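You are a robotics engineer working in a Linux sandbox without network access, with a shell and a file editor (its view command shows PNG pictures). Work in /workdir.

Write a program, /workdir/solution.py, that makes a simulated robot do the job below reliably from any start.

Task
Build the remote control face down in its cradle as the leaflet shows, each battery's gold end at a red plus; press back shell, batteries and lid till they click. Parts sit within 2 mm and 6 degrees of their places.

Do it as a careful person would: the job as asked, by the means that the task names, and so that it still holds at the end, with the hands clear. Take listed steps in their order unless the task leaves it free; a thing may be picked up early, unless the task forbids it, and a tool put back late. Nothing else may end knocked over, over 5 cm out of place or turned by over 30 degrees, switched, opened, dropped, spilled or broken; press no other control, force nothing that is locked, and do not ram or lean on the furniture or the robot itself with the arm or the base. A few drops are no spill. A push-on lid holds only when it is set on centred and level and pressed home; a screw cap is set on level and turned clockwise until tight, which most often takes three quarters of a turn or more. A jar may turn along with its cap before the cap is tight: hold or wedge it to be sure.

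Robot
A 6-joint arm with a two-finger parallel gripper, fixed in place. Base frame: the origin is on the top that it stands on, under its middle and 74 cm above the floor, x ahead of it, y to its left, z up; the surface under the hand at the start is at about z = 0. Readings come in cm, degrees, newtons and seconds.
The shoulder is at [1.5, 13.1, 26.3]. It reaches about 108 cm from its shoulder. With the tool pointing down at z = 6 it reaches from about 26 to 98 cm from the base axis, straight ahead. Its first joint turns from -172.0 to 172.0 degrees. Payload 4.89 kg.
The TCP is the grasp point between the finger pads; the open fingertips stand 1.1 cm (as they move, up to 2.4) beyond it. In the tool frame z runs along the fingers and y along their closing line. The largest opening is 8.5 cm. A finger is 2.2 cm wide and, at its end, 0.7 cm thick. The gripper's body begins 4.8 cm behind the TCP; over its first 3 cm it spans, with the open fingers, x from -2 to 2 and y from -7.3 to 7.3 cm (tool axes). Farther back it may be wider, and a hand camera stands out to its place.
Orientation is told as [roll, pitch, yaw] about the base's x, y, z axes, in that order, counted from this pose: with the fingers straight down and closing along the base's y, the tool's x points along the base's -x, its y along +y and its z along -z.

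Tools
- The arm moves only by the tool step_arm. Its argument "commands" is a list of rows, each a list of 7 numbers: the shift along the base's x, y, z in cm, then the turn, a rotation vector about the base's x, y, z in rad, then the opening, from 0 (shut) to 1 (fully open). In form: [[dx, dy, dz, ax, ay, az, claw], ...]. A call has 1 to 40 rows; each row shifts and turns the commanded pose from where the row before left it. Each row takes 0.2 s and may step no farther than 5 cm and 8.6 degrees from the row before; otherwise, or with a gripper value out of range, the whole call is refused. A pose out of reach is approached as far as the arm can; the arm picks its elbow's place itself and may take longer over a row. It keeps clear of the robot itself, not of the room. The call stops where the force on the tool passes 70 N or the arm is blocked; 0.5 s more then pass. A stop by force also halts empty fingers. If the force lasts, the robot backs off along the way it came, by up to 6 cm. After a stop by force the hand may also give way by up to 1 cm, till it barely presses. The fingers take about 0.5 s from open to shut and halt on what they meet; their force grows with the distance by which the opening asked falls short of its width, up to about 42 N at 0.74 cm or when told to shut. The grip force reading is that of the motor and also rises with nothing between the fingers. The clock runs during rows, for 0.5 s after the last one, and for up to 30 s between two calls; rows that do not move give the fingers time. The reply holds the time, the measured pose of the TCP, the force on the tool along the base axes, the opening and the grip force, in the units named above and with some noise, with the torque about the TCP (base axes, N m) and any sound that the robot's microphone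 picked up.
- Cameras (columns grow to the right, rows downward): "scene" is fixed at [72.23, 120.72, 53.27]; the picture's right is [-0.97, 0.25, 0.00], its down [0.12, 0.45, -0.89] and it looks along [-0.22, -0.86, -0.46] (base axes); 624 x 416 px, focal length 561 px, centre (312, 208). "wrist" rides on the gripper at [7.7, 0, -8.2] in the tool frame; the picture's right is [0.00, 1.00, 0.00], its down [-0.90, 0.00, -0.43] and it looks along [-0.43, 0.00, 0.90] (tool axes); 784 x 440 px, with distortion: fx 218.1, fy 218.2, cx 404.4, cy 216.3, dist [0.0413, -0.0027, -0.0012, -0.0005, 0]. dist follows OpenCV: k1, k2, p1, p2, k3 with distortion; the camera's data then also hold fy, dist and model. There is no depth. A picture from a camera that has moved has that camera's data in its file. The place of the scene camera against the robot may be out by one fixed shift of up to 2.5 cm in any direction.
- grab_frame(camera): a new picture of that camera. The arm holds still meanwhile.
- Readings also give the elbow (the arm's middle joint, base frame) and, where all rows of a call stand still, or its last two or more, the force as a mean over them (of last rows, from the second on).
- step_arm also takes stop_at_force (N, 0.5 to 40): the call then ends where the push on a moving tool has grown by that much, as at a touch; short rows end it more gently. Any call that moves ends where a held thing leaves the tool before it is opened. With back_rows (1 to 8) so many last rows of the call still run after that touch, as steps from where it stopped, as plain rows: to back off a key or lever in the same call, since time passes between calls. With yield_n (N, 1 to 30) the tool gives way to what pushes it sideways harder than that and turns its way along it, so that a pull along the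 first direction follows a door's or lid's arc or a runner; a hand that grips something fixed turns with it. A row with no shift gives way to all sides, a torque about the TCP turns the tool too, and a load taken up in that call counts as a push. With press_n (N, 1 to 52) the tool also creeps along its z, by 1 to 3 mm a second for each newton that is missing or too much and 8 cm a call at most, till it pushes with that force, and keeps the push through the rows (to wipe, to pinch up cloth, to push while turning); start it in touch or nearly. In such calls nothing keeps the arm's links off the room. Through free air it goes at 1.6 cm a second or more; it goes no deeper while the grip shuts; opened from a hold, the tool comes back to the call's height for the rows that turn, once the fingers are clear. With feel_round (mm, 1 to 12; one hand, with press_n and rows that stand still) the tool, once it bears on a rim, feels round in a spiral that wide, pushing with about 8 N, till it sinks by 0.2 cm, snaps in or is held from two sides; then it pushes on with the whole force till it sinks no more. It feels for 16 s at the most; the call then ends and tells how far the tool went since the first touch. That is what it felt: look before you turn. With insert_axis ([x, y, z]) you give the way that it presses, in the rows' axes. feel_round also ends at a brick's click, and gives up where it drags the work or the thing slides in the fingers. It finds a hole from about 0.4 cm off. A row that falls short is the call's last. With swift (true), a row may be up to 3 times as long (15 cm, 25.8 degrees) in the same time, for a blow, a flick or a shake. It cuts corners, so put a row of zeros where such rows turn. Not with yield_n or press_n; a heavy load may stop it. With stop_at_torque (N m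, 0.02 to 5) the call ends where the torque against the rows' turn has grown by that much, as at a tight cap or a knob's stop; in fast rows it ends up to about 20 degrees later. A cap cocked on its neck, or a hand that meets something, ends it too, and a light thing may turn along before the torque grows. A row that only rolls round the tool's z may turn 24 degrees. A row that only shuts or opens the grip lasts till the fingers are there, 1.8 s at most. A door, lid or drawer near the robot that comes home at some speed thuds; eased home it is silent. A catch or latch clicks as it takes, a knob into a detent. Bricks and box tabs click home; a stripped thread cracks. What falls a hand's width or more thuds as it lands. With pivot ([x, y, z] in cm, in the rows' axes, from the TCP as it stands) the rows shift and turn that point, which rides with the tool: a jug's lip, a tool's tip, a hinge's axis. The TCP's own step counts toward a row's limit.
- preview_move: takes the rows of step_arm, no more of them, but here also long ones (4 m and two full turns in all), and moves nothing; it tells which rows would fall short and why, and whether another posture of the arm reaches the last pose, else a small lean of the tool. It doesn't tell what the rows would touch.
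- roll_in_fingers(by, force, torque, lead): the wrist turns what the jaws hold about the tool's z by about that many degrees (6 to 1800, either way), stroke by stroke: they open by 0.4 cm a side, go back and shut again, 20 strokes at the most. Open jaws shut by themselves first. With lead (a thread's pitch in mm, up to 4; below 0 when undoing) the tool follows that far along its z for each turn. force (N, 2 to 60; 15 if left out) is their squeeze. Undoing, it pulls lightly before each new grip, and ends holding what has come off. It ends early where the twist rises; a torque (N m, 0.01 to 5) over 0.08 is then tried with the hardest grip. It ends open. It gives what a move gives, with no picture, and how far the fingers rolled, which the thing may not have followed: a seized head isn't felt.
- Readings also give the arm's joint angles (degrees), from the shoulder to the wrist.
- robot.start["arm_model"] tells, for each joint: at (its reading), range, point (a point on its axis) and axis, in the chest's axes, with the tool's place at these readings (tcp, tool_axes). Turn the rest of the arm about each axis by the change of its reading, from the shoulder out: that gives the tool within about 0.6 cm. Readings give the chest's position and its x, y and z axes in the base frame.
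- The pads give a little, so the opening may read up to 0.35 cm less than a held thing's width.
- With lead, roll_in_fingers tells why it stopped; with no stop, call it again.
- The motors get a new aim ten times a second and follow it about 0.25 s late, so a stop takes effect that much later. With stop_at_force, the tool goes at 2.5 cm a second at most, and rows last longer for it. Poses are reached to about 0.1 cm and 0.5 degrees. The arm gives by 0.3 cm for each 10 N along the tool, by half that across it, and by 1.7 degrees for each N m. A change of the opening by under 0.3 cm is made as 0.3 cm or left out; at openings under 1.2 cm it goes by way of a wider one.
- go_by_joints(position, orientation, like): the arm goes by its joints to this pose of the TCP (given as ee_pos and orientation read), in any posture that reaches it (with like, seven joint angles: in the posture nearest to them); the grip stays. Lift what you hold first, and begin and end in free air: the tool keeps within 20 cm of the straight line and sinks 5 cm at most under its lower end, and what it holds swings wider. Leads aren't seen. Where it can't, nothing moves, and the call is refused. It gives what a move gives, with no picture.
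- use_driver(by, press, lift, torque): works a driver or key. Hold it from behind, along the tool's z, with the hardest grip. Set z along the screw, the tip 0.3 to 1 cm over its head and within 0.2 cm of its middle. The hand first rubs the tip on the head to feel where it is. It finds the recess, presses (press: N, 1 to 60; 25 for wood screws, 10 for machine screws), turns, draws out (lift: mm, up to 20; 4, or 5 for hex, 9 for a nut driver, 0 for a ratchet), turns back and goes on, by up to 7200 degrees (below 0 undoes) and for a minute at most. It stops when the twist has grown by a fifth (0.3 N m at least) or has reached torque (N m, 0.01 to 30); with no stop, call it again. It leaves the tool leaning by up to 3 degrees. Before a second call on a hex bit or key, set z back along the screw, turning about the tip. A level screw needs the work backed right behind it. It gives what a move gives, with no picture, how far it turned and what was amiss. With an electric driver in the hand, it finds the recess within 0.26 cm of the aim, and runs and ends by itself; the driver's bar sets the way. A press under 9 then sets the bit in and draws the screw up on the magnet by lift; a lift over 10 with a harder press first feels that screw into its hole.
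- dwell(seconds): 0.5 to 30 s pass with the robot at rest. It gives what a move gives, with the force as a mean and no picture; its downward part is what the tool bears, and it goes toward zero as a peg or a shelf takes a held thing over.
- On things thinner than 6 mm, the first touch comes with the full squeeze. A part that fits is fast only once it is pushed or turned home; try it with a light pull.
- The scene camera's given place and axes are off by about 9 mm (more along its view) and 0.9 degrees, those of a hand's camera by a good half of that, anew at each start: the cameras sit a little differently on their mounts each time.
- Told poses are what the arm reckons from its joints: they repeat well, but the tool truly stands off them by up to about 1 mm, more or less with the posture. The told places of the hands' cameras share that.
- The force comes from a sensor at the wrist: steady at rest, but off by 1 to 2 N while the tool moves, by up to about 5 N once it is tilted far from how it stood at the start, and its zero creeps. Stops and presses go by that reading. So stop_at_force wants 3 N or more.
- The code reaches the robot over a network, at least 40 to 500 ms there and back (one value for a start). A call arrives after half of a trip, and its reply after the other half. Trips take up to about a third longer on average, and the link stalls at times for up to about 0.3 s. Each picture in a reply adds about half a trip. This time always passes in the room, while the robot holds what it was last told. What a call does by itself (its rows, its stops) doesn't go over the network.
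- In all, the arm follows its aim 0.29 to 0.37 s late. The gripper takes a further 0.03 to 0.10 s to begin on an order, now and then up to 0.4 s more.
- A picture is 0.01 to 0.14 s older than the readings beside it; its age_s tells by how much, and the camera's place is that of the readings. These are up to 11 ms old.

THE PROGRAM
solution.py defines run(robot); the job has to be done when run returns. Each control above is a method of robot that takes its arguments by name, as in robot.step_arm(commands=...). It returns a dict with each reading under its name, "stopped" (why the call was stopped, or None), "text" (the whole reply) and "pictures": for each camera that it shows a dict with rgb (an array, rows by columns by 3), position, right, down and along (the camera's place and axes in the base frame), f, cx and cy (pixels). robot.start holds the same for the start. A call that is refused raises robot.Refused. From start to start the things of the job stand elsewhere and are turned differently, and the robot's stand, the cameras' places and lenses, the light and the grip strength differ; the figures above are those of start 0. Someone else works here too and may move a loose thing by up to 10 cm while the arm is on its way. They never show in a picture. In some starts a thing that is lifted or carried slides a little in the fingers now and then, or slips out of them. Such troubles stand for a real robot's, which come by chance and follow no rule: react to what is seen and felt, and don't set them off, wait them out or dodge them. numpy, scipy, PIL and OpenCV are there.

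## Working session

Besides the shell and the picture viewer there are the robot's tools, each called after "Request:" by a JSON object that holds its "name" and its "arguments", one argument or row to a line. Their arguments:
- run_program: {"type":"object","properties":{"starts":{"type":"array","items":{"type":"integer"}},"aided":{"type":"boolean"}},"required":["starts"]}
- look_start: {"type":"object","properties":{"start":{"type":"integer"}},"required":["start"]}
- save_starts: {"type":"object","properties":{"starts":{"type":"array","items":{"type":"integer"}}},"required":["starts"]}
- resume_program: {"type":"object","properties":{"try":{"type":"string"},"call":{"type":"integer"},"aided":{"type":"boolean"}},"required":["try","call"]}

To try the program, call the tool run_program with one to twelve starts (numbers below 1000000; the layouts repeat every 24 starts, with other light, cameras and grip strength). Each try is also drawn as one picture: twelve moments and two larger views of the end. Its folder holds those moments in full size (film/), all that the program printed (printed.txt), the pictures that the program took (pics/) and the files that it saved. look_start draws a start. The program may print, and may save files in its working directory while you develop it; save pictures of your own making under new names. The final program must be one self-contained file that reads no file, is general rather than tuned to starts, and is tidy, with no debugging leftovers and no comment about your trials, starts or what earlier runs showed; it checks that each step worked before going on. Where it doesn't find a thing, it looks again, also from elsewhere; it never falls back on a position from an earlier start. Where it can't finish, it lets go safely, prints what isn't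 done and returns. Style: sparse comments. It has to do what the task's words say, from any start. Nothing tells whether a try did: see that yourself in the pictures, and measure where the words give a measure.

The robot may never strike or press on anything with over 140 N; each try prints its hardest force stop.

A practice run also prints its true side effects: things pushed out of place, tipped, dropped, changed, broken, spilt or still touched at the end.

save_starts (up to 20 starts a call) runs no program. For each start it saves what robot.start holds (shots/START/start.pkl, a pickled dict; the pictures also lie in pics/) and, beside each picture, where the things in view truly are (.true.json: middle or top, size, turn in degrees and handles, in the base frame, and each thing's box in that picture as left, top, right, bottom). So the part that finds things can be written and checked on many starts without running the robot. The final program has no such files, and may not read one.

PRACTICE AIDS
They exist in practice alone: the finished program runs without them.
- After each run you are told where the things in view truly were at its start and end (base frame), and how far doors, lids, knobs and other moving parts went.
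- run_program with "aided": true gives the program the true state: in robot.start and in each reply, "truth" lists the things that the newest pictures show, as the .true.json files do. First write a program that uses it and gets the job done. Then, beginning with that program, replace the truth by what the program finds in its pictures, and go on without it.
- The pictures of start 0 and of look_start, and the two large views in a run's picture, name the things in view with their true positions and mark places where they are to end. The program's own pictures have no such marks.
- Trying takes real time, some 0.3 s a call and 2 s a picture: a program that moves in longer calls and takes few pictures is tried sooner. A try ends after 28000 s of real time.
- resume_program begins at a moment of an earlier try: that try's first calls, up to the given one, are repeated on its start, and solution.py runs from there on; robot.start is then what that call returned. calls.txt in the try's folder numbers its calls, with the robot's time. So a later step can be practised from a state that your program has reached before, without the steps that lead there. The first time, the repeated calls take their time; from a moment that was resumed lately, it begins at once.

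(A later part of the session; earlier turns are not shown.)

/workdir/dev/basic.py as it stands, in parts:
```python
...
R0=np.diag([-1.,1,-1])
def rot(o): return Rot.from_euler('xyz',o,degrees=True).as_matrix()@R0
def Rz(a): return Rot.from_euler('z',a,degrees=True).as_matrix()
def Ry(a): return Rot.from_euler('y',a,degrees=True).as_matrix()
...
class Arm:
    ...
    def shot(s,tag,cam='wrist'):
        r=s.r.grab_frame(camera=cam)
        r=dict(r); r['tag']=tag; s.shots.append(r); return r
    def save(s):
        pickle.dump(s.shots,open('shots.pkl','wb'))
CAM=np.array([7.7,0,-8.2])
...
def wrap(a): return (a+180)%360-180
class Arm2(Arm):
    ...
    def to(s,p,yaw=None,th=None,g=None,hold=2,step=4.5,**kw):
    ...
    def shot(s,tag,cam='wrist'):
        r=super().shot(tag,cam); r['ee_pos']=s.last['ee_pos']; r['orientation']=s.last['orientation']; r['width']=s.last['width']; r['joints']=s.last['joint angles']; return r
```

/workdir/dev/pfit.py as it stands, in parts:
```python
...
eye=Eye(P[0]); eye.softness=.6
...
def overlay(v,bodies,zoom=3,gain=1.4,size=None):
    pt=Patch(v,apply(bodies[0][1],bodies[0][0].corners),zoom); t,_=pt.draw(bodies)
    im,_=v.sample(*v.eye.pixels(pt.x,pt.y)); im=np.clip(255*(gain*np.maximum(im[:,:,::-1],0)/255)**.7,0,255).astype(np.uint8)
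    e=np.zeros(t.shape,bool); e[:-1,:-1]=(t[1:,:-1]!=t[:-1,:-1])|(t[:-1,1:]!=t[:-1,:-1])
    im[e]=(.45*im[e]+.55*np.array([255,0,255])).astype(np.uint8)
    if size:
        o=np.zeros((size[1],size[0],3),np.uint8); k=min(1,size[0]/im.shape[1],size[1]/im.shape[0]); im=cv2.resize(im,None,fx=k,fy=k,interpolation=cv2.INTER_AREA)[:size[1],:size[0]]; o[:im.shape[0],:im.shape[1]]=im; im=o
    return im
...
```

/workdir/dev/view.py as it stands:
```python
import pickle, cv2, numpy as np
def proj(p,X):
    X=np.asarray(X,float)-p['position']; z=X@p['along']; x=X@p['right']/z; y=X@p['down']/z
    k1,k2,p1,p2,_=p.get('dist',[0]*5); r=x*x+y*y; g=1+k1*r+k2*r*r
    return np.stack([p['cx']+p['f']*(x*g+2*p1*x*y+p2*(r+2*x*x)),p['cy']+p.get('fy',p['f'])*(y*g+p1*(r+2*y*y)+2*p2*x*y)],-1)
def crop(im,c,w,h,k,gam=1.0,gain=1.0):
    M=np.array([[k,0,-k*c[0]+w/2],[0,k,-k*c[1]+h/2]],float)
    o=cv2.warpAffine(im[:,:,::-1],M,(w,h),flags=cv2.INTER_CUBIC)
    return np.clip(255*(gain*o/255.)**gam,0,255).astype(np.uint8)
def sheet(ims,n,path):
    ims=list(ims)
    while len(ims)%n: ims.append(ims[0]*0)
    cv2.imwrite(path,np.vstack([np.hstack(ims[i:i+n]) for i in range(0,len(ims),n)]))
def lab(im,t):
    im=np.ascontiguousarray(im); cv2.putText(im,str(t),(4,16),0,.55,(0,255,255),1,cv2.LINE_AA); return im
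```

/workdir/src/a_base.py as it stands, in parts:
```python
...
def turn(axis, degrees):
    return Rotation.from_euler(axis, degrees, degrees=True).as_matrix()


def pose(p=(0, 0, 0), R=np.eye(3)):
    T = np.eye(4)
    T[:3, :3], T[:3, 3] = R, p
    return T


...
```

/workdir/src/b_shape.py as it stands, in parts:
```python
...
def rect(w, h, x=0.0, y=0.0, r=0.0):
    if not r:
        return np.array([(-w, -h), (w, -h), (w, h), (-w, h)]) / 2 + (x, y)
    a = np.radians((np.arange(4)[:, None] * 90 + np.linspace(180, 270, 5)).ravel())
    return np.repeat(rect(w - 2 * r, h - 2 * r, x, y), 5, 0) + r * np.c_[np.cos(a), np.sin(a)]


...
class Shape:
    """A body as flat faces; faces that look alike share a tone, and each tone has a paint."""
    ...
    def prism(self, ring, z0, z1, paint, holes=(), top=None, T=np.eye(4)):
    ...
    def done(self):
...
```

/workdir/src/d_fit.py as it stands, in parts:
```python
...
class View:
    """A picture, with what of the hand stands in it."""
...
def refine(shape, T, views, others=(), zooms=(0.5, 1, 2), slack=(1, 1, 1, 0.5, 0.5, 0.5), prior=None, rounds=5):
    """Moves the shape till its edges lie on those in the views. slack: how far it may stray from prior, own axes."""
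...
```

Request:
{"name": "run_program", "arguments": {
  "starts": [216]
}}

```text
start 216: the program crashed; ended at 116 s after 80 calls; force stops 0; side effects: none; picture: runs/008_start216/film.png
truly, at the start (base frame, cm): front shell middle [54.9, 52.3, 0.6], turned 115.0 degrees; display frame middle [75.5, 41.2, 1.7], turned -138.0 degrees; display middle [70.2, 46.4, 1.7], turned -133.0 degrees; key mat middle [49.6, -0.7, 0.4], turned -86.0 degrees; temperature rocker middle [45.6, 42.7, 0.4], turned -23.0 degrees; power key middle [86.7, 50.8, 0.4], turned 141.0 degrees; infrared window middle [29.1, 20.0, 0.6], turned 19.0 degrees; circuit board middle [50.6, 15.6, 2.1], turned -144.0 degrees; back shell middle [74.5, 57.9, 0.8], turned -119.0 degrees; black battery middle [40.7, 15.6, 1.5], turned 28.0 degrees; black battery middle [34.6, 29.8, 0.5], turned 65.0 degrees; battery lid middle [44.3, 7.2, 1.7], turned -142.0 degrees; filter cassette leaflet middle [34.1, -31.3, 13.3], turned -135.0 degrees; parts board middle [44.7, 14.8, 0.8], turned -142.0 degrees; remote control leaflet middle [76.6, 12.1, 13.3], turned -129.0 degrees; clogged filter middle [29.3, 5.4, 0.8], turned -45.0 degrees
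truly, at the end (base frame, cm): front shell middle [54.9, 52.3, 0.6], turned 115.0 degrees; display frame middle [75.5, 41.2, 1.7], turned -138.0 degrees; display middle [70.2, 46.4, 1.7], turned -133.0 degrees; key mat middle [49.6, -0.7, 0.4], turned -86.0 degrees; temperature rocker middle [45.6, 42.7, 0.4], turned -23.0 degrees; power key middle [86.7, 50.8, 0.4], turned 141.0 degrees; infrared window middle [29.1, 20.0, 0.6], turned 19.0 degrees; circuit board middle [50.6, 15.6, 2.1], turned -144.0 degrees; back shell middle [74.5, 57.9, 0.8], turned -119.0 degrees; black battery middle [40.7, 15.6, 1.5], turned 28.0 degrees; black battery middle [34.6, 29.8, 0.5], turned 65.0 degrees; battery lid middle [44.3, 7.2, 1.7], turned -142.0 degrees; parts board middle [67.9, 41.4, 0.8], turned -135.0 degrees; brass thumb nut middle [94.5, 79.1, 2.2], turned -135.0 degrees; louvre bracket middle [105.5, 68.2, 2.3], turned -135.0 degrees; crank middle [89.8, 83.9, 3.8], turned -135.0 degrees
5.93, 40.0, 9.99], 'orientation': [0.1, -0.1, 0.0], 'ft_force': [-0.2, -0.6, -0.3], 'mean force': [-0.27, -0.24, -0.29], 'width': 1.04, 'grip_force': 0.2, 'stopped': None}
0.1 {'time_s': 80.8, 'ee_pos': [35.93, 40.0, 9.99], 'orientation': [0.1, -0.1, 0.0], 'ft_force': [-0.3, -0.2, -0.3], 'mean force': [-0.28, -0.21, -0.31], 'width': 0.79, 'grip_force': 0.0, 'stopped': None}
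0.14 {'time_s': 81.7, 'ee_pos': [35.93, 40.0, 9.99], 'orientation': [0.1, -0.1, 0.0], 'ft_force': [-0.3, -0.1, -0.1], 'mean force': [-0.28, -0.17, -0.29], 'width': 1.21, 'grip_force': 0.1, 'stopped': None}
1 {'time_s': 83.0, 'ee_pos': [35.93, 40.0, 9.99], 'orientation': [0.1, -0.1, 0.0], 'ft_force': [-0.5, -0.1, -0.4], 'mean force': [-0.31, -0.18, -0.29], 'width': 8.51, 'grip_force': 0.1, 'stopped': None}
back [-1.5, -1.8, 0.3]
back [-1.9, -1.8, 0.7]
SHORT [80.1 56.8 12. ] 61 0 ['ee_pos: [79.96, 56.78, 11.56]', 'orientation: [0.0, -2.9, 61.2]', 'joint angles: [28.9, 82.0, 0.0, 3.5, 87.9, 88.5, -32.3]', 'out of reach, approached as far as the arm can: row 7 (row 7: joint 3 at its end (1 is at the shoulder); short by 0.4 cm and 3.0 degrees)', "joints allow a turn about the tool's z of: [200.0, -140.0]"]
back [-0.6, -0.3, 0.1]
back [-0.5, 0.4, -0.4]
SHORT [79.4 57.1 12. ] 120 0 ['ee_pos: [79.32, 57.01, 10.34]', 'orientation: [-0.2, -10.1, 119.9]', 'joint angles: [26.9, 83.5, 0.0, 2.0, 85.2, 79.9, -93.0]', 'out of reach, approached as far as the arm can: row 6 (row 6: joint 3 at its end (1 is at the shoulder); short by 0.5 cm and 3.0 degrees)', "joints allow a turn about the tool's z of: [260.0, -80.0]"]
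Traceback (most recent call last):
  File "solution.py", line 22, in run
    a.to([*a.p[:2],12],th=0,hold=0); a.to([*p[:2],12],y,th,hold=2)
                                     ~~~~^^^^^^^^^^^^^^^^^^^^^^^^^
  File "/workdir/dev/basic.py", line 44, in to
    s.last=s.r.step_arm(commands=[[float(x) for x in r] for r in rows[:40]],**kw); rows=rows[40:]
           ~~~~~~~~~~~~^^^^^^^^^^^^^^^^^^^^^^^^^^^^^^^^^^^^^^^^^^^^^^^^^^^^^^^^^^
Refused: row 1 steps farther than a row can; nothing moved
```

```bash
cd /workdir; sed -e "s/'//g; s/time_s/t/; s/orientation/o/; s/ft_force/F/; s/mean force/M/; s/grip_force/gf/; s/, stopped: None//" runs/008_start216/printed.txt | grep -v -E "^chest|^joint|^elbow|^torque" | head -58 | cut -c1-190; ls runs/008_start216/pics | grep wrist.png | tr '\n' ' '; cd dev; python3 -c "
from view import *
import glob
f=sorted(glob.glob('../runs/008_start216/pics/*wrist.png'))[1:]
ims=[lab(crop(cv2.imread(x)[:,:,::-1],(404,320),600,300,1.25,.5,1.),x[-13:]) for x in f[:9]]+[lab(crop(cv2.imread(x)[:,:,::-1],(404,190),600,300,2,.7,1.),x[-13:]) for x in f[9:12]]
sheet(ims,3,'../tmp/a.png')"
```

```text
{t: 4.8, ee_pos: [35.93, 40.0, 5.03], o: [-0.1, -0.1, 0.0], F: [0.0, -0.4, 0.2], M: None, width: 8.51, gf: 0.1}
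{t: 5.8, ee_pos: [35.94, 39.96, 5.02], o: [0.0, 0.0, 0.0], F: [-0.1, -0.2, 0.2], M: [0.09, -0.32, 0.16], width: 8.51, gf: 0.2}
{t: 6.9, ee_pos: [35.94, 39.96, 5.02], o: [0.0, 0.0, 0.0], F: [0.2, -0.3, 0.3], M: [0.06, -0.28, 0.17], width: 8.51, gf: 0.1}
{t: 8.0, ee_pos: [35.94, 39.96, 5.02], o: [0.0, 0.0, 0.0], F: [0.2, -0.4, 0.5], M: [0.1, -0.29, 0.15], width: 8.51, gf: 0.1}
{t: 9.0, ee_pos: [35.94, 39.96, 5.02], o: [0.0, 0.0, 0.0], F: [-0.2, -0.1, -0.1], M: [0.11, -0.31, 0.18], width: 8.51, gf: 0.0}
small 0.03 {t: 10.1, ee_pos: [36.07, 39.95, 5.01], o: [0.0, 0.0, 0.0], F: [0.2, -0.3, 0.2], M: None, width: 8.51, gf: 0.0}
small 0.03 {t: 11.2, ee_pos: [36.06, 39.96, 5.02], o: [0.0, 0.0, 0.0], F: [0.2, -0.4, 0.4], M: None, width: 8.51, gf: 0.0}
small 0.03 {t: 12.3, ee_pos: [36.06, 39.96, 5.02], o: [0.0, 0.0, 0.0], F: [0.0, -0.2, 0.3], M: None, width: 8.51, gf: 0.1}
small -0.03 {t: 13.4, ee_pos: [36.06, 39.96, 5.02], o: [0.0, 0.0, 0.0], F: [0.3, -0.4, 0.4], M: None, width: 8.51, gf: 0.0}
small -0.03 {t: 14.5, ee_pos: [36.06, 39.96, 5.02], o: [0.0, 0.0, 0.0], F: [0.3, -0.1, 0.2], M: None, width: 8.51, gf: 0.0}
small -0.03 {t: 15.6, ee_pos: [36.06, 39.96, 5.02], o: [0.0, 0.0, 0.0], F: [-0.1, -0.2, 0.4], M: None, width: 8.51, gf: 0.1}
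g 1 {t: 17.3, ee_pos: [35.98, 39.98, 3.23], o: [0.0, 0.0, 0.0], F: [0.0, 0.3, 0.6], M: [-0.05, 0.27, 0.43], width: 8.51, gf: 0.2}
   touch {t: 22.8, ee_pos: [36.01, 40.02, 1.09], o: [0.0, 0.0, 0.0], F: [0.0, -0.1, 1.2], M: None, width: 8.51, gf: 0.1, stopped: "stopped in row 24: the force on the tool changed by as much
t: 22.8
ee_pos: [36.01, 40.02, 1.09]
o: [0.0, 0.0, 0.0]
F: [0.0, -0.1, 1.2]
width: 8.51
gf: 0.1
stopped in row 24: the force on the tool changed by as much as was asked; the commanded pose now lies on the rows line, as far along as the tool got
   dwell {t: 23.8, ee_pos: [36.0, 40.02, 1.09], o: [0.0, 0.0, 0.0], F: [0.2, -0.1, 0.8], M: [0.11, -0.17, 0.82], width: 8.51, gf: 0.5}
g 0.8 {t: 25.5, ee_pos: [35.98, 39.95, 3.23], o: [0.0, 0.0, 0.0], F: [0.4, -0.3, -0.2], M: [0.12, -0.24, -0.03], width: 6.84, gf: 0.2}
   touch {t: 29.8, ee_pos: [35.99, 40.01, 1.69], o: [0.0, 0.0, 0.0], F: [0.1, 0.2, 0.9], M: None, width: 6.84, gf: 0.5, stopped: "stopped in row 18: the force on the tool changed by as much 
   dwell {t: 30.8, ee_pos: [35.99, 40.01, 1.69], o: [0.0, 0.0, 0.0], F: [0.3, 0.1, 0.5], M: [-0.03, 0.1, 0.56], width: 6.84, gf: 0.1}
g 0.65 {t: 32.5, ee_pos: [35.98, 39.95, 3.19], o: [0.0, -0.1, 0.0], F: [-0.1, 0.1, -0.7], M: [-0.03, -0.05, -0.23], width: 5.56, gf: 0.0}
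   touch {t: 36.1, ee_pos: [36.0, 39.99, 1.99], o: [0.0, 0.0, 0.0], F: [0.0, 0.2, 1.2], M: None, width: 5.56, gf: 0.5, stopped: "stopped in row 15: the force on the tool changed by as much a
   dwell {t: 37.2, ee_pos: [36.0, 39.99, 1.99], o: [0.0, 0.0, 0.0], F: [-0.1, 0.2, 0.9], M: [0.07, 0.09, 0.87], width: 5.56, gf: 0.1}
g 0.5 {t: 38.9, ee_pos: [35.98, 39.99, 3.21], o: [0.0, 0.0, 0.0], F: [-0.1, 0.4, -0.4], M: [-0.07, 0.24, -0.26], width: 4.25, gf: 0.1}
   touch {t: 42.0, ee_pos: [35.99, 39.95, 2.21], o: [0.0, 0.0, 0.0], F: [0.0, 0.1, 0.9], M: None, width: 4.25, gf: 0.1, stopped: "stopped in row 12: the force on the tool changed by as much 
   dwell {t: 43.0, ee_pos: [35.99, 39.95, 2.21], o: [0.0, 0.0, 0.0], F: [0.1, -0.1, 0.6], M: [0.13, -0.01, 0.53], width: 4.25, gf: 0.1}
g 0.35 {t: 44.7, ee_pos: [36.01, 39.98, 3.21], o: [0.0, 0.0, 0.0], F: [-0.1, -0.1, -0.2], M: [0.1, 0.1, -0.05], width: 3.04, gf: 0.0}
   touch {t: 47.5, ee_pos: [36.04, 39.97, 2.35], o: [0.0, 0.0, 0.0], F: [-0.1, -0.5, 0.1], M: None, width: 3.04, gf: 0.1, stopped: "stopped in row 11: the force on the tool changed by as muc
   dwell {t: 48.5, ee_pos: [36.04, 39.98, 2.35], o: [0.0, 0.0, 0.0], F: [0.2, 0.0, 0.4], M: [0.03, -0.14, 0.39], width: 3.04, gf: 0.1}
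g 0.25 {t: 50.2, ee_pos: [35.97, 40.01, 3.21], o: [0.0, 0.0, 0.0], F: [-0.2, 0.3, 0.0], M: [-0.07, 0.03, -0.11], width: 2.12, gf: 0.0}
   touch {t: 53.0, ee_pos: [35.98, 40.04, 2.42], o: [0.0, 0.0, 0.0], F: [0.2, -0.3, 0.8], M: None, width: 2.12, gf: 0.1, stopped: "stopped in row 10: the force on the tool changed by as much
   dwell {t: 54.0, ee_pos: [35.98, 40.04, 2.42], o: [0.0, 0.0, 0.0], F: [-0.2, 0.0, 0.8], M: [-0.05, -0.25, 0.54], width: 2.12, gf: 0.0}
g 0.15 {t: 55.8, ee_pos: [35.95, 39.94, 3.17], o: [0.0, 0.0, 0.0], F: [0.2, 0.0, -0.2], M: [0.02, -0.08, -0.1], width: 1.24, gf: 0.1}
   touch {t: 58.3, ee_pos: [36.01, 39.97, 2.41], o: [0.0, 0.0, 0.0], F: [0.3, 0.0, 0.7], M: None, width: 1.24, gf: 0.0, stopped: "stopped in row 10: the force on the tool changed by as much 
   dwell {t: 59.4, ee_pos: [36.01, 39.97, 2.41], o: [0.0, 0.0, 0.0], F: [-0.2, 0.0, 0.5], M: [0.02, 0.0, 0.6], width: 1.24, gf: 0.1}
g 0.08 {t: 61.1, ee_pos: [36.01, 39.97, 3.17], o: [0.0, 0.0, 0.0], F: [0.2, 0.0, -0.3], M: [-0.02, -0.04, -0.18], width: 0.65, gf: 0.0}
   touch {t: 63.9, ee_pos: [36.01, 40.01, 2.43], o: [0.0, 0.0, 0.0], F: [0.1, -0.1, 0.5], M: None, width: 0.65, gf: 0.1, stopped: "stopped in row 10: the force on the tool changed by as much
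   dwell {t: 64.9, ee_pos: [36.0, 40.01, 2.43], o: [0.0, 0.0, 0.0], F: [-0.4, 0.0, 0.1], M: [-0.2, -0.05, 0.3], width: 0.65, gf: 0.0}
g 0 {t: 66.6, ee_pos: [36.02, 39.99, 3.18], o: [0.0, 0.0, 0.0], F: [-0.1, -0.1, -0.2], M: [-0.04, -0.06, -0.21], width: 0.0, gf: 43.6}
   touch {t: 69.4, ee_pos: [36.02, 40.03, 2.37], o: [0.0, 0.0, 0.0], F: [0.0, 0.1, 0.8], M: None, width: 0.0, gf: 44.0, stopped: "stopped in row 11: the force on the tool changed by as much 
   dwell {t: 70.5, ee_pos: [36.04, 40.02, 2.37], o: [0.0, 0.0, 0.0], F: [0.4, 0.1, 0.3], M: [0.33, 0.16, 0.43], width: 0.0, gf: 44.1}
0.5 {t: 73.0, ee_pos: [35.93, 40.0, 10.01], o: [0.1, -0.1, 0.0], F: [-0.2, -0.2, -0.4], M: [-0.28, -0.22, -0.31], width: 4.25, gf: 0.1}
0.54 {t: 73.9, ee_pos: [35.93, 40.0, 10.01], o: [0.1, -0.1, 0.0], F: [-0.6, -0.2, -0.3], M: [-0.27, -0.24, -0.32], width: 4.64, gf: 0.0}
0.58 {t: 74.8, ee_pos: [35.93, 40.0, 10.0], o: [0.1, -0.1, 0.0], F: [-0.3, -0.3, -0.4], M: [-0.27, -0.24, -0.3], width: 4.97, gf: 0.0}
0.56 {t: 75.7, ee_pos: [35.93, 40.0, 10.0], o: [0.1, -0.1, 0.0], F: [-0.3, -0.2, -0.2], M: [-0.28, -0.21, -0.31], width: 4.97, gf: 0.1}
0.52 {t: 76.8, ee_pos: [35.93, 40.0, 10.0], o: [0.1, -0.1, 0.0], F: [-0.4, 0.1, -0.4], M: [-0.26, -0.22, -0.3], width: 4.45, gf: 0.1}
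0.2 {t: 77.9, ee_pos: [35.93, 40.0, 10.0], o: [0.1, -0.1, 0.0], F: [-0.3, -0.1, -0.3], M: [-0.27, -0.25, -0.26], width: 1.76, gf: 0.0}
0.16 {t: 78.8, ee_pos: [35.93, 40.0, 10.0], o: [0.1, -0.1, 0.0], F: [-0.4, 0.2, -0.1], M: [-0.29, -0.24, -0.3], width: 1.37, gf: 0.1}
0.12 {t: 79.7, ee_pos: [35.93, 40.0, 9.99], o: [0.1, -0.1, 0.0], F: [-0.2, -0.6, -0.3], M: [-0.27, -0.24, -0.29], width: 1.04, gf: 0.2}
0.1 {t: 80.8, ee_pos: [35.93, 40.0, 9.99], o: [0.1, -0.1, 0.0], F: [-0.3, -0.2, -0.3], M: [-0.28, -0.21, -0.31], width: 0.79, gf: 0.0}
0.14 {t: 81.7, ee_pos: [35.93, 40.0, 9.99], o: [0.1, -0.1, 0.0], F: [-0.3, -0.1, -0.1], M: [-0.28, -0.17, -0.29], width: 1.21, gf: 0.1}
1 {t: 83.0, ee_pos: [35.93, 40.0, 9.99], o: [0.1, -0.1, 0.0], F: [-0.5, -0.1, -0.4], M: [-0.31, -0.18, -0.29], width: 8.51, gf: 0.1}
back [-1.5, -1.8, 0.3]
back [-1.9, -1.8, 0.7]
000_wrist.png 017_wrist.png 022_wrist.png 027_wrist.png 032_wrist.png 037_wrist.png 042_wrist.png 047_wrist.png 052_wrist.png 057_wrist.png 079_wrist.png 084_wrist.png 091_wrist.png 096_wrist.png 
```

View /workdir/tmp/a.png

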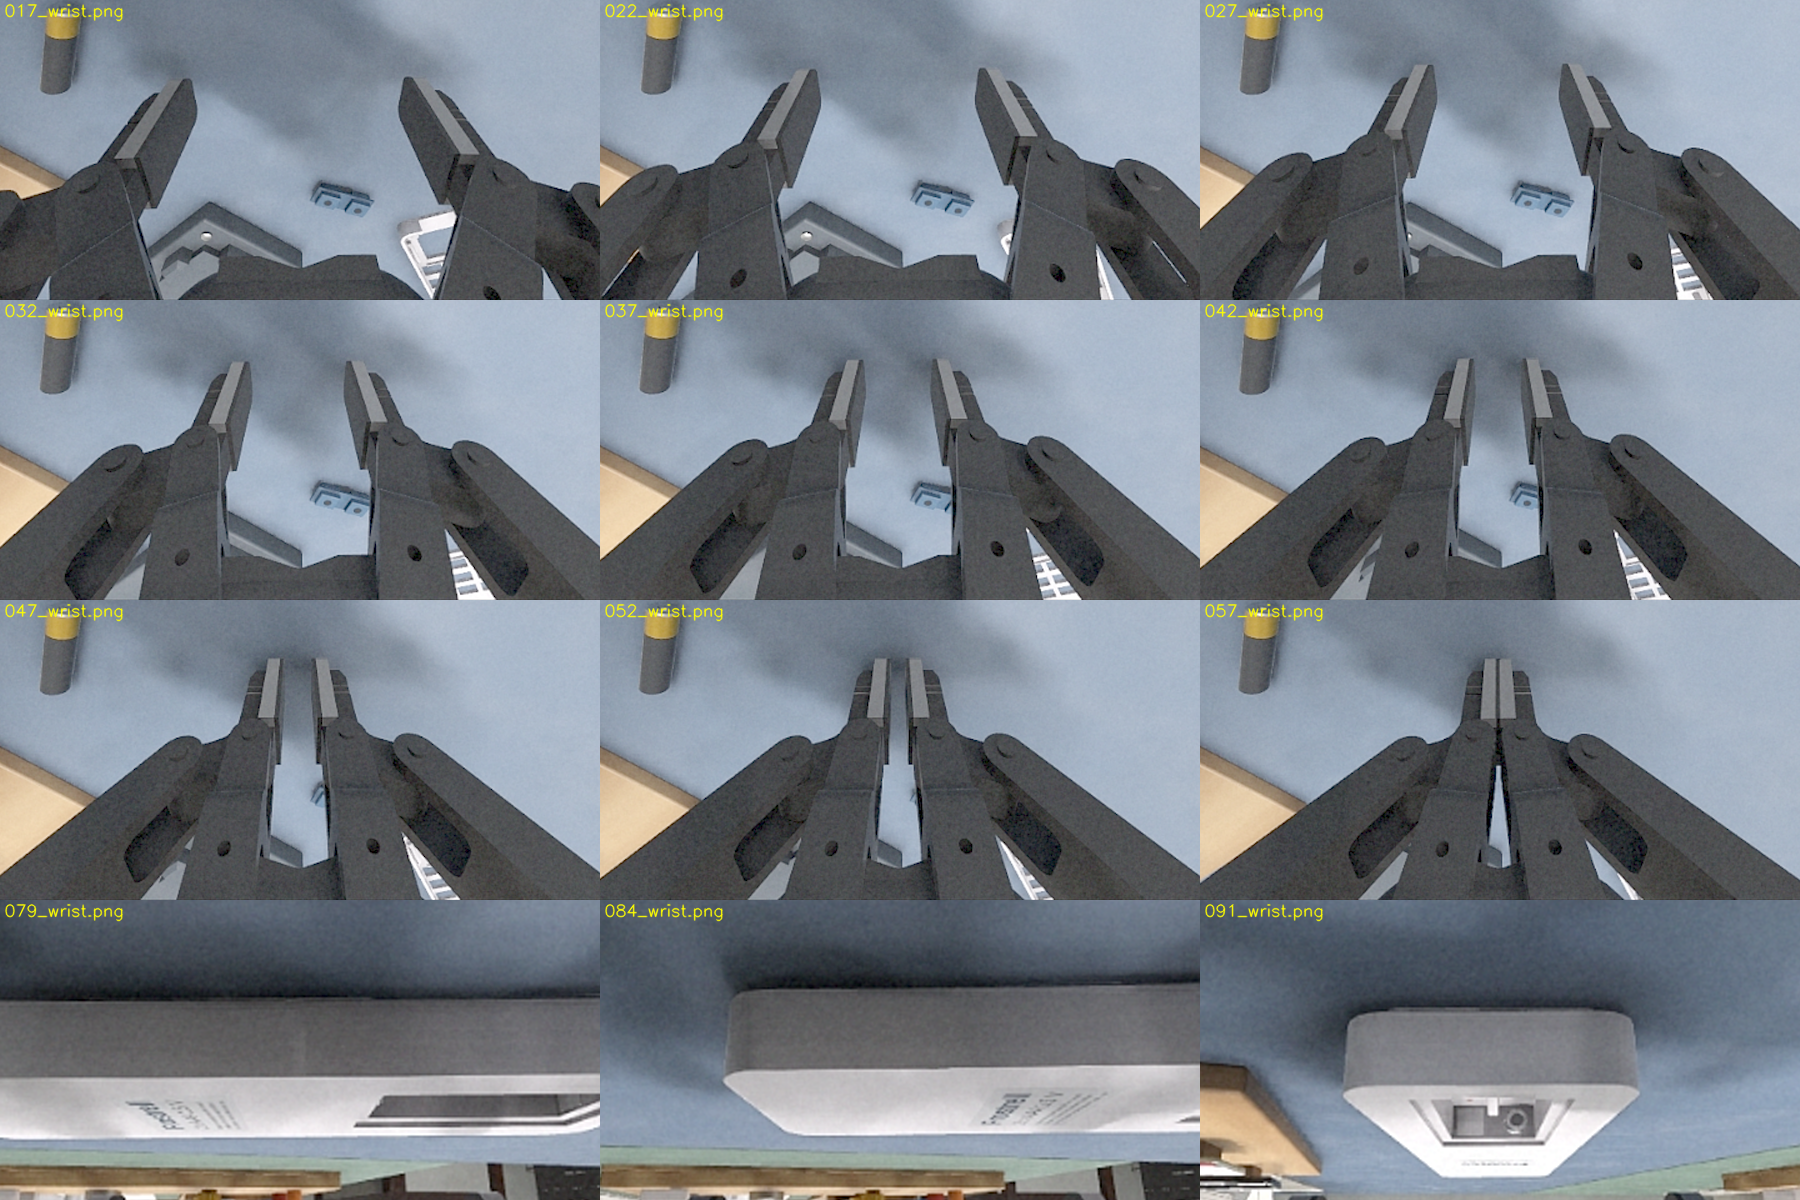

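```bash
cd /workdir/dev
export OMP_NUM_THREADS=1; python3 -c "
import pickle,json,glob,numpy as np
from basic import *
np.set_printoptions(precision=3,suppress=True,linewidth=170)
for s in list(range(8))+[216,24,48]:
    d=pickle.load(open(f'../shots/{s}/start.pkl','rb')); p=d['pictures']['wrist']; R=rot(d['orientation']); am=d['arm_model']
    C=R.T@np.c_[p['right'],p['down'],p['along']]
    print(s,R.T@(p['position']-d['ee_pos']),np.array(am['tcp'])+d['chest position']-d['ee_pos'],d['chest position'],C[0,0],C[1,1:],C[0,2])
S=pickle.load(open('../runs/007_start216/shots.pkl','rb'))
for s in S[42:58]:
    p=s['pictures']['wrist']; R=rot(s['orientation']); rel=R.T@(p['position']-s['ee_pos']); print(s['tag'],rel,R@(rel-[7.7,0,-8.115]))
for f in sorted(glob.glob('../runs/008_start216/pics/*wrist.json'))[1:10]: print(json.load(open(f))['position'],end=' ')
"
```

```text
0 [ 7.63  0.02 -8.12] [ 0.01 -0.02  0.02] [-0.01, -0.02, 26.3] -0.001 [-0.001 -0.   ] -0.4306
1 [ 7.72  -0.001 -8.11 ] [0.01 0.   0.03] [-0.0, -0.02, 26.32] 0.00015466874023693788 [ 0.    -0.001] -0.4305969006991494
2 [ 7.65  0.02 -8.12] [-0.02  0.01  0.03] [-0.01, 0.0, 26.31] -0.0018 [-0.001 -0.002] -0.4297
3 [ 7.6   0.   -8.11] [0.02 0.01 0.  ] [-0.0, 0.0, 26.31] 0.0005 [0.001 0.   ] -0.4297
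4 [ 7.72 -0.02 -8.12] [0.01 0.01 0.  ] [0.0, -0.0, 26.3] 0.0012 [ 0.002 -0.   ] -0.4288
5 [ 7.72 -0.04 -8.1 ] [-0.01  0.01  0.01] [-0.01, -0.0, 26.3] 0.0005 [-0.     0.002] -0.43
6 [ 7.626  0.02  -8.103] [-0.02  0.03 -0.01] [-0.02, 0.01, 26.29] 0.0008996495635487792 [0.001 0.001] -0.43022505614511736
7 [ 7.656  0.05  -8.133] [-0.01  0.01  0.  ] [-0.01, -0.01, 26.29] -9.999984769132877e-05 [-0.  0.] -0.42942453376507694
216 [ 7.71  0.05 -8.14] [0.01 0.01 0.01] [0.01, -0.0, 26.3] 0.0006 [ 0.001 -0.   ] -0.4292
24 [ 7.65   0.009 -8.1  ] [-0.02  0.   -0.01] [-0.01, 0.0, 26.3] 0.000554668131002253 [0.    0.001] -0.4289993465958004
48 [ 7.64 -0.01 -8.12] [-0.01  0.    0.02] [0.0, 0.0, 26.3] -0.0001 [-0.  0.] -0.4297
rocker_-180_0_0 [ 7.643 -0.029 -8.127] [-0.041  0.049  0.012]
rocker_-180_35_0 [ 7.69  -0.033 -8.108] [0.002 0.035 0.   ]
rocker_90_0_0 [ 7.674  0.026 -8.103] [-0.014  0.034 -0.012]
rocker_90_35_0 [ 7.671  0.042 -8.119] [-0.03   0.036  0.02 ]
rocker_0_0_0 [ 7.708  0.021 -8.11 ] [ 0.001  0.022 -0.005]
rocker_0_35_0 [ 7.684  0.047 -8.129] [0.023 0.041 0.021]
rocker_-90_0_0 [ 7.711 -0.019 -8.103] [-0.013  0.018 -0.012]
batt_-180_0_0 [ 7.706 -0.016 -8.147] [-0.012  0.012  0.032]
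batt_-180_35_0 [ 7.707 -0.023 -8.133] [-0.014  0.024  0.011]
batt_-90_0_0 [ 7.702  0.041 -8.133] [0.016 0.038 0.018]
batt_-90_35_0 [ 7.739  0.026 -8.131] [-0.026  0.042 -0.009]
batt_0_0_0 [ 7.653  0.036 -8.123] [-0.013  0.057  0.008]
batt_0_35_0 [ 7.687  0.034 -8.082] [-0.018  0.041 -0.02 ]
batt_90_0_0 [ 7.684 -0.028 -8.103] [-0.003  0.032 -0.012]
batt_90_35_0 [ 7.651 -0.013 -8.104] [-0.037  0.032  0.019]
ir_90_0_0 [ 7.668 -0.023 -8.127] [0.012 0.038 0.012]
[28.27, 40.03, 11.33] [28.26, 40.01, 11.34] [28.26, 40.03, 11.31] [28.27, 40.05, 11.34] [28.3, 40.03, 11.31] [28.25, 40.07, 11.33] [28.27, 40.01, 11.29] [28.29, 40.03, 11.3] [28.3, 40.05, 11.3] 
```

```bash
cd /workdir/dev; export OMP_NUM_THREADS=1; cat > fing.py <<'EOF'
from pfit import *
import glob,pickle
x=np.load('../tmp/cal6.npy'); eye.fix=pose(x[:3],Rotation.from_rotvec(x[3:]).as_matrix())
MOUNT=pose((7.7,0,-8.115),turn('y',-25.47)@turn('z',90)); print(MOUNT)
def load(f):
    p=json.load(open(f[:-3]+'json')); p['rgb']=cv2.imread(f)[:,:,::-1].copy(); return p
F=sorted(glob.glob('../runs/008_start216/pics/*wrist.png'))[1:10]; W=[8.51,6.84,5.56,4.25,3.04,2.12,1.24,.65,0]
def tip(w): return 2.44-5.7+np.sqrt(5.7**2-(w/2-.55)**2)
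def finger(k,t=.6,x=1.1,l=3.75,r=.15):
    return Shape().prism(rect(2*x,l,0,-l/2,r),*((-t,0) if k>0 else (0,t)),'black',T=pose(R=turn('x',90))).done()
ims=[]
for f,w in zip(F,W):
    v=View(eye,load(f)); tool=v.told@inv(MOUNT); out=[]; B=[]
    for k in(-1,1):
        T=tool@pose((0,k*w/2,tip(w))); sh=finger(k)
        T2=refine(sh,T,[v],zooms=(1,2,3),slack=(.2,.2,.2,.001,.001,.001)); out.append((inv(T)@T2)[:3,3]); B.append((sh,T2))
    print(w,*out)
    if w in(8.51,5.56,2.12,.65):
        for b in B: ims.append(overlay(v,[b],5,3,(400,560)))
sheet(ims,4,'../tmp/a.png')
EOF
python3 fing.py
```

```text
[[ 0.    -0.903 -0.43   7.7  ]
 [ 1.     0.     0.     0.   ]
 [ 0.    -0.43   0.903 -8.115]
 [ 0.     0.     0.     1.   ]]
8.51 [ 0.228  0.065 -0.106] [ 0.223 -0.098 -0.141]
6.84 [ 0.261  0.072 -0.167] [ 0.254 -0.098 -0.174]
5.56 [ 0.276  0.059 -0.179] [ 0.286 -0.093 -0.211]
4.25 [ 0.302  0.054 -0.213] [ 0.349 -0.094 -0.262]
3.04 [ 0.278  0.025 -0.213] [ 0.399 -0.074 -0.326]
2.12 [ 0.341  0.012 -0.27 ] [ 0.43  -0.05  -0.343]
1.24 [-1.064 -0.293  1.41 ] [ 0.482 -0.044 -0.389]
0.65 [ 0.453 -0.009 -0.339] [ 0.506 -0.02  -0.41 ]
0 [ 0.287  0.07  -0.649] [ 0.448 -0.083 -0.912]
```

View /workdir/tmp/a.png

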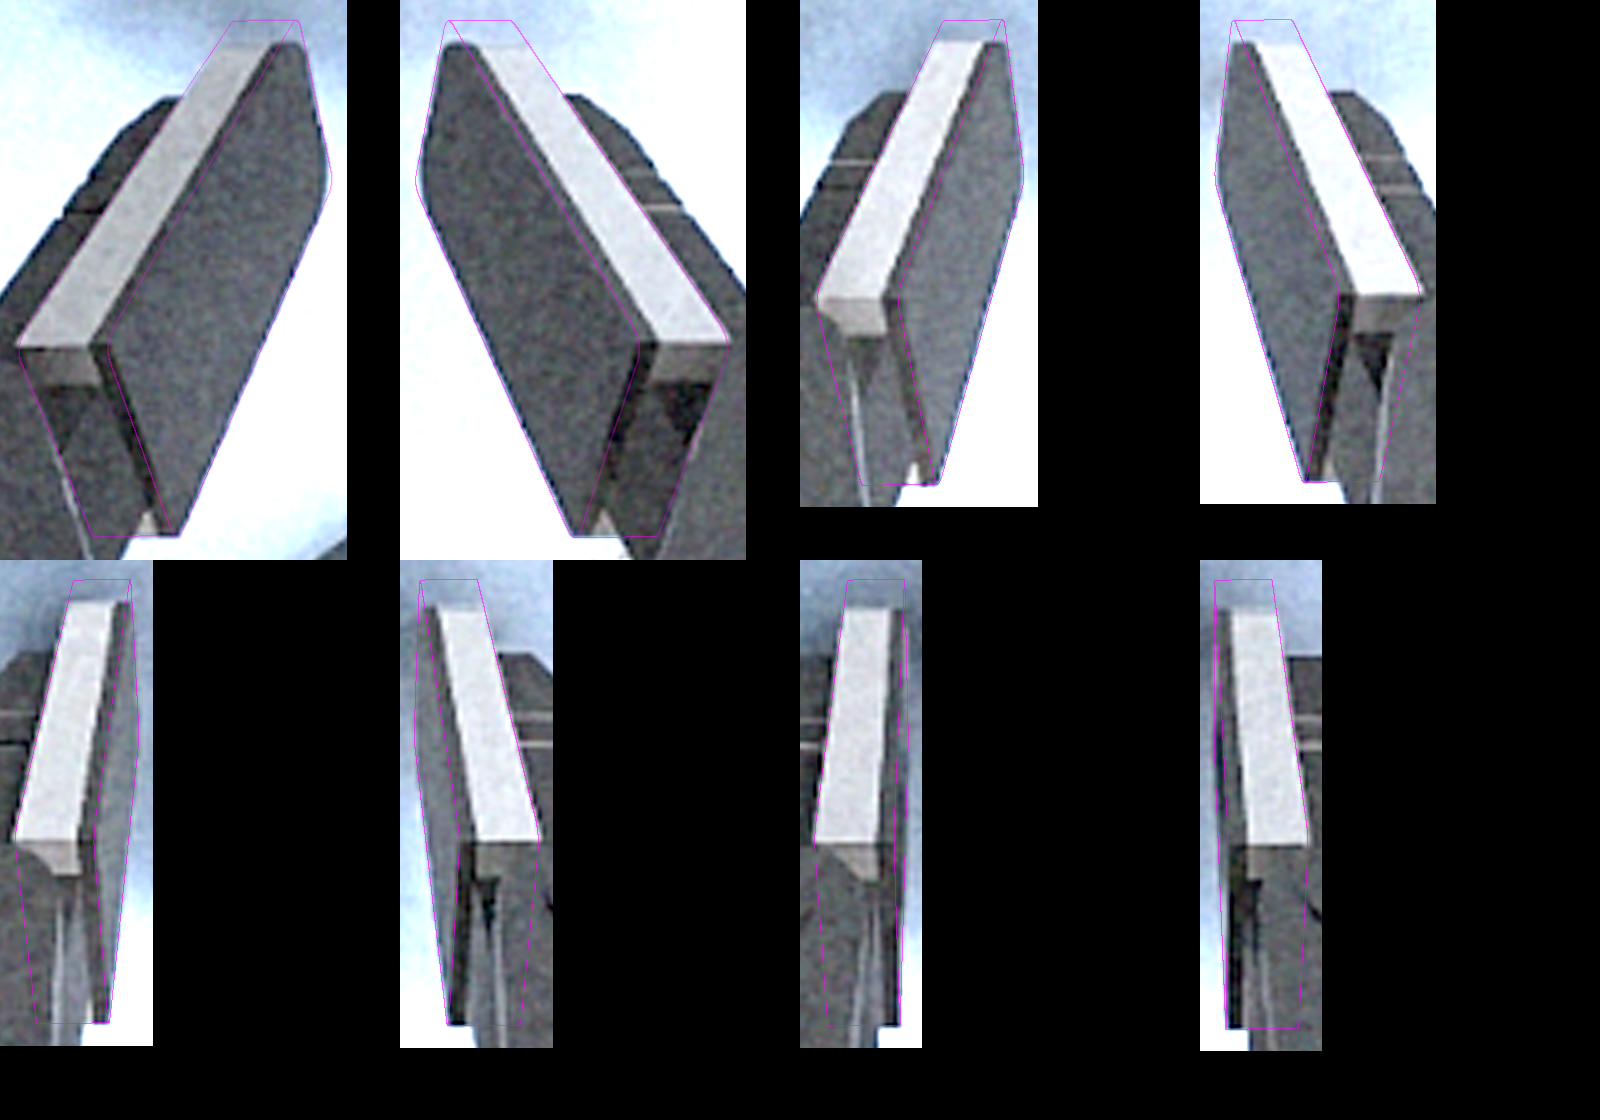

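```bash
cd /workdir/dev
python3 -c "
import json,numpy as np,glob
from basic import Rz,wrap
np.set_printoptions(precision=1,suppress=True,linewidth=200)
AB={'front shell':'F','back shell':'B','key mat':'mat','temperature rocker':'rock','power key':'pow','infrared window':'ir','black battery':'bat','remote control leaflet':'LEAF','filter cassette leaflet':'L2','clogged filter':'filt'}
for s in range(24):
    T=[]
    for f in glob.glob(f'../shots/{s}/pics/*.true.json'):
        for t in json.load(open(f))['things']:
            if not any(u['name']==t['name'] and u['centre']==t['centre'] for u in T): T.append(t)
    b=[t for t in T if t['name']=='parts board']; b.sort(key=lambda t:np.hypot(*t['centre'][:2]))
    c=(np.array(b[0]['centre'])+b[1]['centre'])/2; d=np.array(b[0]['centre'])-b[1]['centre']; yaw=np.degrees(np.arctan2(d[1],d[0])); c[2]=0
    rm=max(np.hypot(t['centre'][0]-6,t['centre'][1]) for t in T if t['name'] in list(AB)[:7])
    print(s,c[:2],round(yaw),'rmax',round(rm),'|',' '.join('%s(%.0f,%.0f%s)'%(AB[t['name']],*((t['centre']-c)@Rz(yaw))[:2],(',%d'%wrap(t['yaw']-yaw) if AB[t['name']][0]=='L' else ',z%.1f'%t['centre'][2] if t['foot_top_z'][0]>.1 else '')) for t in sorted(T,key=lambda t:t['name']) if t['name'] in AB))
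"
```

```text
0 [56.3 28.1] -131 rmax 95 | B(-34,-6) bat(20,-4,z1.5) bat(13,-17) filt(35,-5) F(-17,-17) ir(24,-15) mat(26,14) pow(-37,8) LEAF(-1,26,2) rock(-4,-18)Traceback (most recent call last):
  File "<string>", line 12, in <module>
    c=(np.array(b[0]['centre'])+b[1]['centre'])/2; d=np.array(b[0]['centre'])-b[1]['centre']; yaw=np.degrees(np.arctan2(d[1],d[0])); c[2]=0
                                ~^^^
IndexError: list index out of range
```

```bash
cd /workdir; cat > solution.py <<'EOF'
import sys; sys.path.insert(0,'/workdir/dev')
from basic import *
np.set_printoptions(precision=2,suppress=True,linewidth=200)
def run(robot):
    a=Arm2(robot); a.R=R0
    a.to([55,20,25]); a.to([62,30,8])
    def seq(tag,steps,n=1,hold=0,**kw):
        out=[]
        for d in steps:
            r=a.to(a.p+d,hold=hold,step=np.linalg.norm(d)/n+1e-6,**kw); out.append(np.round((np.array(r['ee_pos'])-a.p)*100).astype(int))
        print(tag,' '.join('%d,%d,%d'%tuple(o) for o in out),r['orientation'],r['time_s'])
    X,Y,Z=np.eye(3)
    for nm,A in(('x',X),('y',Y),('z',Z)):
        seq(nm+' .03',[A*.03]*9+[A*-.03]*9)
        seq(nm+' .1',[A*.1]*5+[A*-.1]*5)
    seq('updown fast',[-Z,Z]*5)
    seq('updown n5',[-Z,Z]*5,5)
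    seq('updown n10',[-Z,Z]*5,10)
    seq('x 1cm n5',[-X,X]*4,5)
    seq('y 1cm n5',[-Y,Y]*4,5)
    seq('updown n5 hold',[-Z,Z]*4,5,4)
    seq('updown n5 stop',[-Z,Z]*4,5,0,stop_at_force=4)
    for name,c,ys,h,d in (('frame',(75.5,41.2,1.7),(-48,42),5,10),('disp',(70.2,46.4,1.7),(-43,),5,10),('rocker',(45.6,42.7,.4),(-23,67),3.5,8),('ir',(29.1,20,.6),(109,),3.5,8),('lid',(44.3,7.2,1.7),(-52,),5,10),('pcb',(50.6,15.6,2),(-54,),5,12),('mat',(49.6,-.7,.4),(4,),4,9),('front',(47.5,48.9,.5),(-65,),3.5,8)):
        for y in ys:
            th=50; R=Rz(y)@Ry(-th)@R0
            cam=np.array(c)-Rz(y)@np.array([d,0,0]); cam[2]=h
            p=cam-R@CAM
            a.to([*a.p[:2],12],th=0,hold=0); a.to([*p[:2],12],y,th,hold=2)
            r=a.to(p,hold=3); a.shot(f'{name}_{y}_low')
    a.to([*a.p[:2],15],th=0)
    a.save()
EOF
```

```text
(no output)
```

Request:
{"name": "run_program", "arguments": {
  "starts": [216],
  "aided": true
}}

```text
start 216: the program crashed; ended at 241 s after 176 calls; force stops 0; side effects: none; picture: runs/009_start216/film.png
truly, at the start (base frame, cm): front shell middle [54.9, 52.3, 0.6], turned 115.0 degrees; display frame middle [75.5, 41.2, 1.7], turned -138.0 degrees; display middle [70.2, 46.4, 1.7], turned -133.0 degrees; key mat middle [49.6, -0.7, 0.4], turned -86.0 degrees; temperature rocker middle [45.6, 42.7, 0.4], turned -23.0 degrees; power key middle [86.7, 50.8, 0.4], turned 141.0 degrees; infrared window middle [29.1, 20.0, 0.6], turned 19.0 degrees; circuit board middle [50.6, 15.6, 2.1], turned -144.0 degrees; back shell middle [74.5, 57.9, 0.8], turned -119.0 degrees; black battery middle [40.7, 15.6, 1.5], turned 28.0 degrees; black battery middle [34.6, 29.8, 0.5], turned 65.0 degrees; battery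 lid middle [44.3, 7.2, 1.7], turned -142.0 degrees; filter cassette leaflet middle [34.1, -31.3, 13.3], turned -135.0 degrees; parts board middle [44.7, 14.8, 0.8], turned -142.0 degrees; remote control leaflet middle [76.6, 12.1, 13.3], turned -129.0 degrees; clogged filter middle [29.3, 5.4, 0.8], turned -45.0 degrees
truly, at the end (base frame, cm): front shell middle [54.9, 52.3, 0.6], turned 115.0 degrees; display frame middle [75.5, 41.2, 1.7], turned -138.0 degrees; display middle [70.2, 46.4, 1.7], turned -133.0 degrees; key mat middle [49.6, -0.7, 0.4], turned -86.0 degrees; temperature rocker middle [45.6, 42.7, 0.4], turned -23.0 degrees; power key middle [86.7, 50.8, 0.4], turned 141.0 degrees; infrared window middle [29.1, 20.0, 0.6], turned 19.0 degrees; circuit board middle [50.6, 15.6, 2.1], turned -144.0 degrees; back shell middle [74.5, 57.9, 0.8], turned -119.0 degrees; black battery middle [40.7, 15.6, 1.5], turned 28.0 degrees; black battery middle [34.6, 29.8, 0.5], turned 65.0 degrees; battery lid middle [44.3, 7.2, 1.7], turned -142.0 degrees; parts board middle [44.7, 14.8, 0.8], turned -142.0 degrees; clogged filter middle [29.3, 5.4, 0.8], turned -45.0 degrees; black thumb nut middle [19.4, -2.4, 5.0], turned -135.0 degrees; grille middle [12.3, -9.5, 3.9], turned -135.0 degrees
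,-2,2 4,-2,1 -2,-2,3 2,-2,3 [0.0, 0.0, 0.0] 20.7
x .1 -2,-3,1 -1,-3,1 1,-7,1 0,1,0 2,1,-1 0,3,-1 0,-6,-1 -1,-3,10 -1,-1,6 0,-1,7 [0.0, 0.0, 0.0] 29.7
y .03 1,-4,8 1,-7,8 1,2,8 1,-1,8 1,-4,8 3,2,8 3,-2,8 3,-4,8 3,-8,8 3,-4,8 3,-2,8 3,2,8 3,4,8 0,-2,7 0,2,7 0,5,7 -1,-5,9 -1,-2,9 [0.0, 0.0, 0.0] 45.9
y .1 1,2,6 3,1,6 4,1,6 4,2,5 -3,2,4 4,0,3 1,1,2 1,0,4 -1,2,2 -2,3,4 [0.0, 0.0, 0.0] 54.8
z .03 -2,3,2 -2,2,5 -3,2,2 -3,2,-1 -2,2,5 -2,2,1 -2,2,-2 -3,2,8 -3,1,5 -3,2,8 -3,1,11 -3,0,5 -3,0,8 -3,0,11 -5,3,0 -4,3,3 -4,3,6 -4,3,9 [0.0, 0.0, 0.0] 71.0
z .1 -4,3,-1 -5,2,0 -2,0,0 -3,2,0 -2,2,1 -2,2,10 -6,0,9 -4,2,8 -4,1,6 -5,0,4 [0.0, 0.0, 0.0] 80.0
updown fast -6,4,1 5,-1,4 0,2,3 -6,1,1 -3,4,10 -2,1,2 -4,3,4 -3,1,4 -4,1,2 -6,0,5 [0.0, 0.0, 0.0] 88.9
updown n5 4,1,5 0,1,2 0,1,2 -2,2,-2 0,0,3 -2,2,0 -2,3,10 -6,1,-1 1,2,6 -4,0,2 [0.0, 0.0, 0.0] 105.9
updown n10 -3,3,0 -3,3,1 0,4,8 -5,3,4 0,-5,10 0,-3,2 2,-2,9 -1,-2,8 0,1,5 -4,0,5 [0.0, 0.0, 0.0] 132.9
x 1cm n5 0,3,8 2,-2,1 -7,-3,3 -6,0,0 2,0,5 -7,-5,-1 2,1,3 -5,-5,-1 [0.0, 0.0, 0.0] 146.4
y 1cm n5 -1,1,7 -5,-5,4 0,-1,3 -3,-5,0 -2,-2,1 -5,-1,-1 2,2,4 -4,-4,0 [0.0, 0.0, 0.0] 160.0
updown n5 hold -3,-4,2 -4,-4,1 -4,-6,2 1,-7,2 -2,-5,3 -7,-5,2 3,-4,4 -2,-7,4 [0.0, 0.0, 0.0] 180.0
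updown n5 stop 2,-1,4 -1,-2,3 2,0,1 -1,-2,2 0,-1,1 -4,-1,2 -2,-2,6 2,-3,7 [0.0, 0.0, 0.0] 193.6
SHORT [45.1  6.2 12. ] -52 50 ['ee_pos: [33.8, 17.32, 11.88]', 'orientation: [-0.2, -17.1, 54.3]', 'joint angles: [-4.4, -6.3, 0.0, 159.9, 162.8, 75.6, -57.6]', "out of reach, approached as far as the arm can: row 8 (row 8: the arm would meet the robot's body; short by 0.6 cm and 4.0 degrees)", "joints allow a turn about the tool's z of: [230.0, -110.0]"]
Traceback (most recent call last):
  File "solution.py", line 29, in run
    r=a.to(p,hold=3); a.shot(f'{name}_{y}_low')
  File "/workdir/dev/basic.py", line 44, in to
    s.last=s.r.step_arm(commands=[[float(x) for x in r] for r in rows[:40]],**kw); rows=rows[40:]
           ~~~~~~~~~~~~^^^^^^^^^^^^^^^^^^^^^^^^^^^^^^^^^^^^^^^^^^^^^^^^^^^^^^^^^^
Refused: row 1 steps farther than a row can; nothing moved
```

```bash
cd /workdir/dev
python3 -c "
from view import *
import glob,json
f=sorted(glob.glob('../runs/009_start216/pics/*wrist.png'))[1:]; print(f)
C=[(75.5,41.2,1.7)]*2+[(70.2,46.4,1.7)]+[(45.6,42.7,.4)]*2+[(29.1,20,.6)]
ims=[]
for x,c,k in zip(f,C,(5,5,5,6,8,7)):
    p={a:np.array(b) for a,b in json.load(open(x[:-3]+'json')).items()}
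    ims.append(lab(crop(cv2.imread(x)[::-1,::-1,::-1],np.array([783,439])-proj(p,c),750,330,k,.6,1.6),x[-13:]))
sheet(ims,2,'../tmp/a.png')"
```

```text
['../runs/009_start216/pics/181_wrist.png', '../runs/009_start216/pics/186_wrist.png', '../runs/009_start216/pics/191_wrist.png', '../runs/009_start216/pics/195_wrist.png', '../runs/009_start216/pics/200_wrist.png', '../runs/009_start216/pics/204_wrist.png']
```

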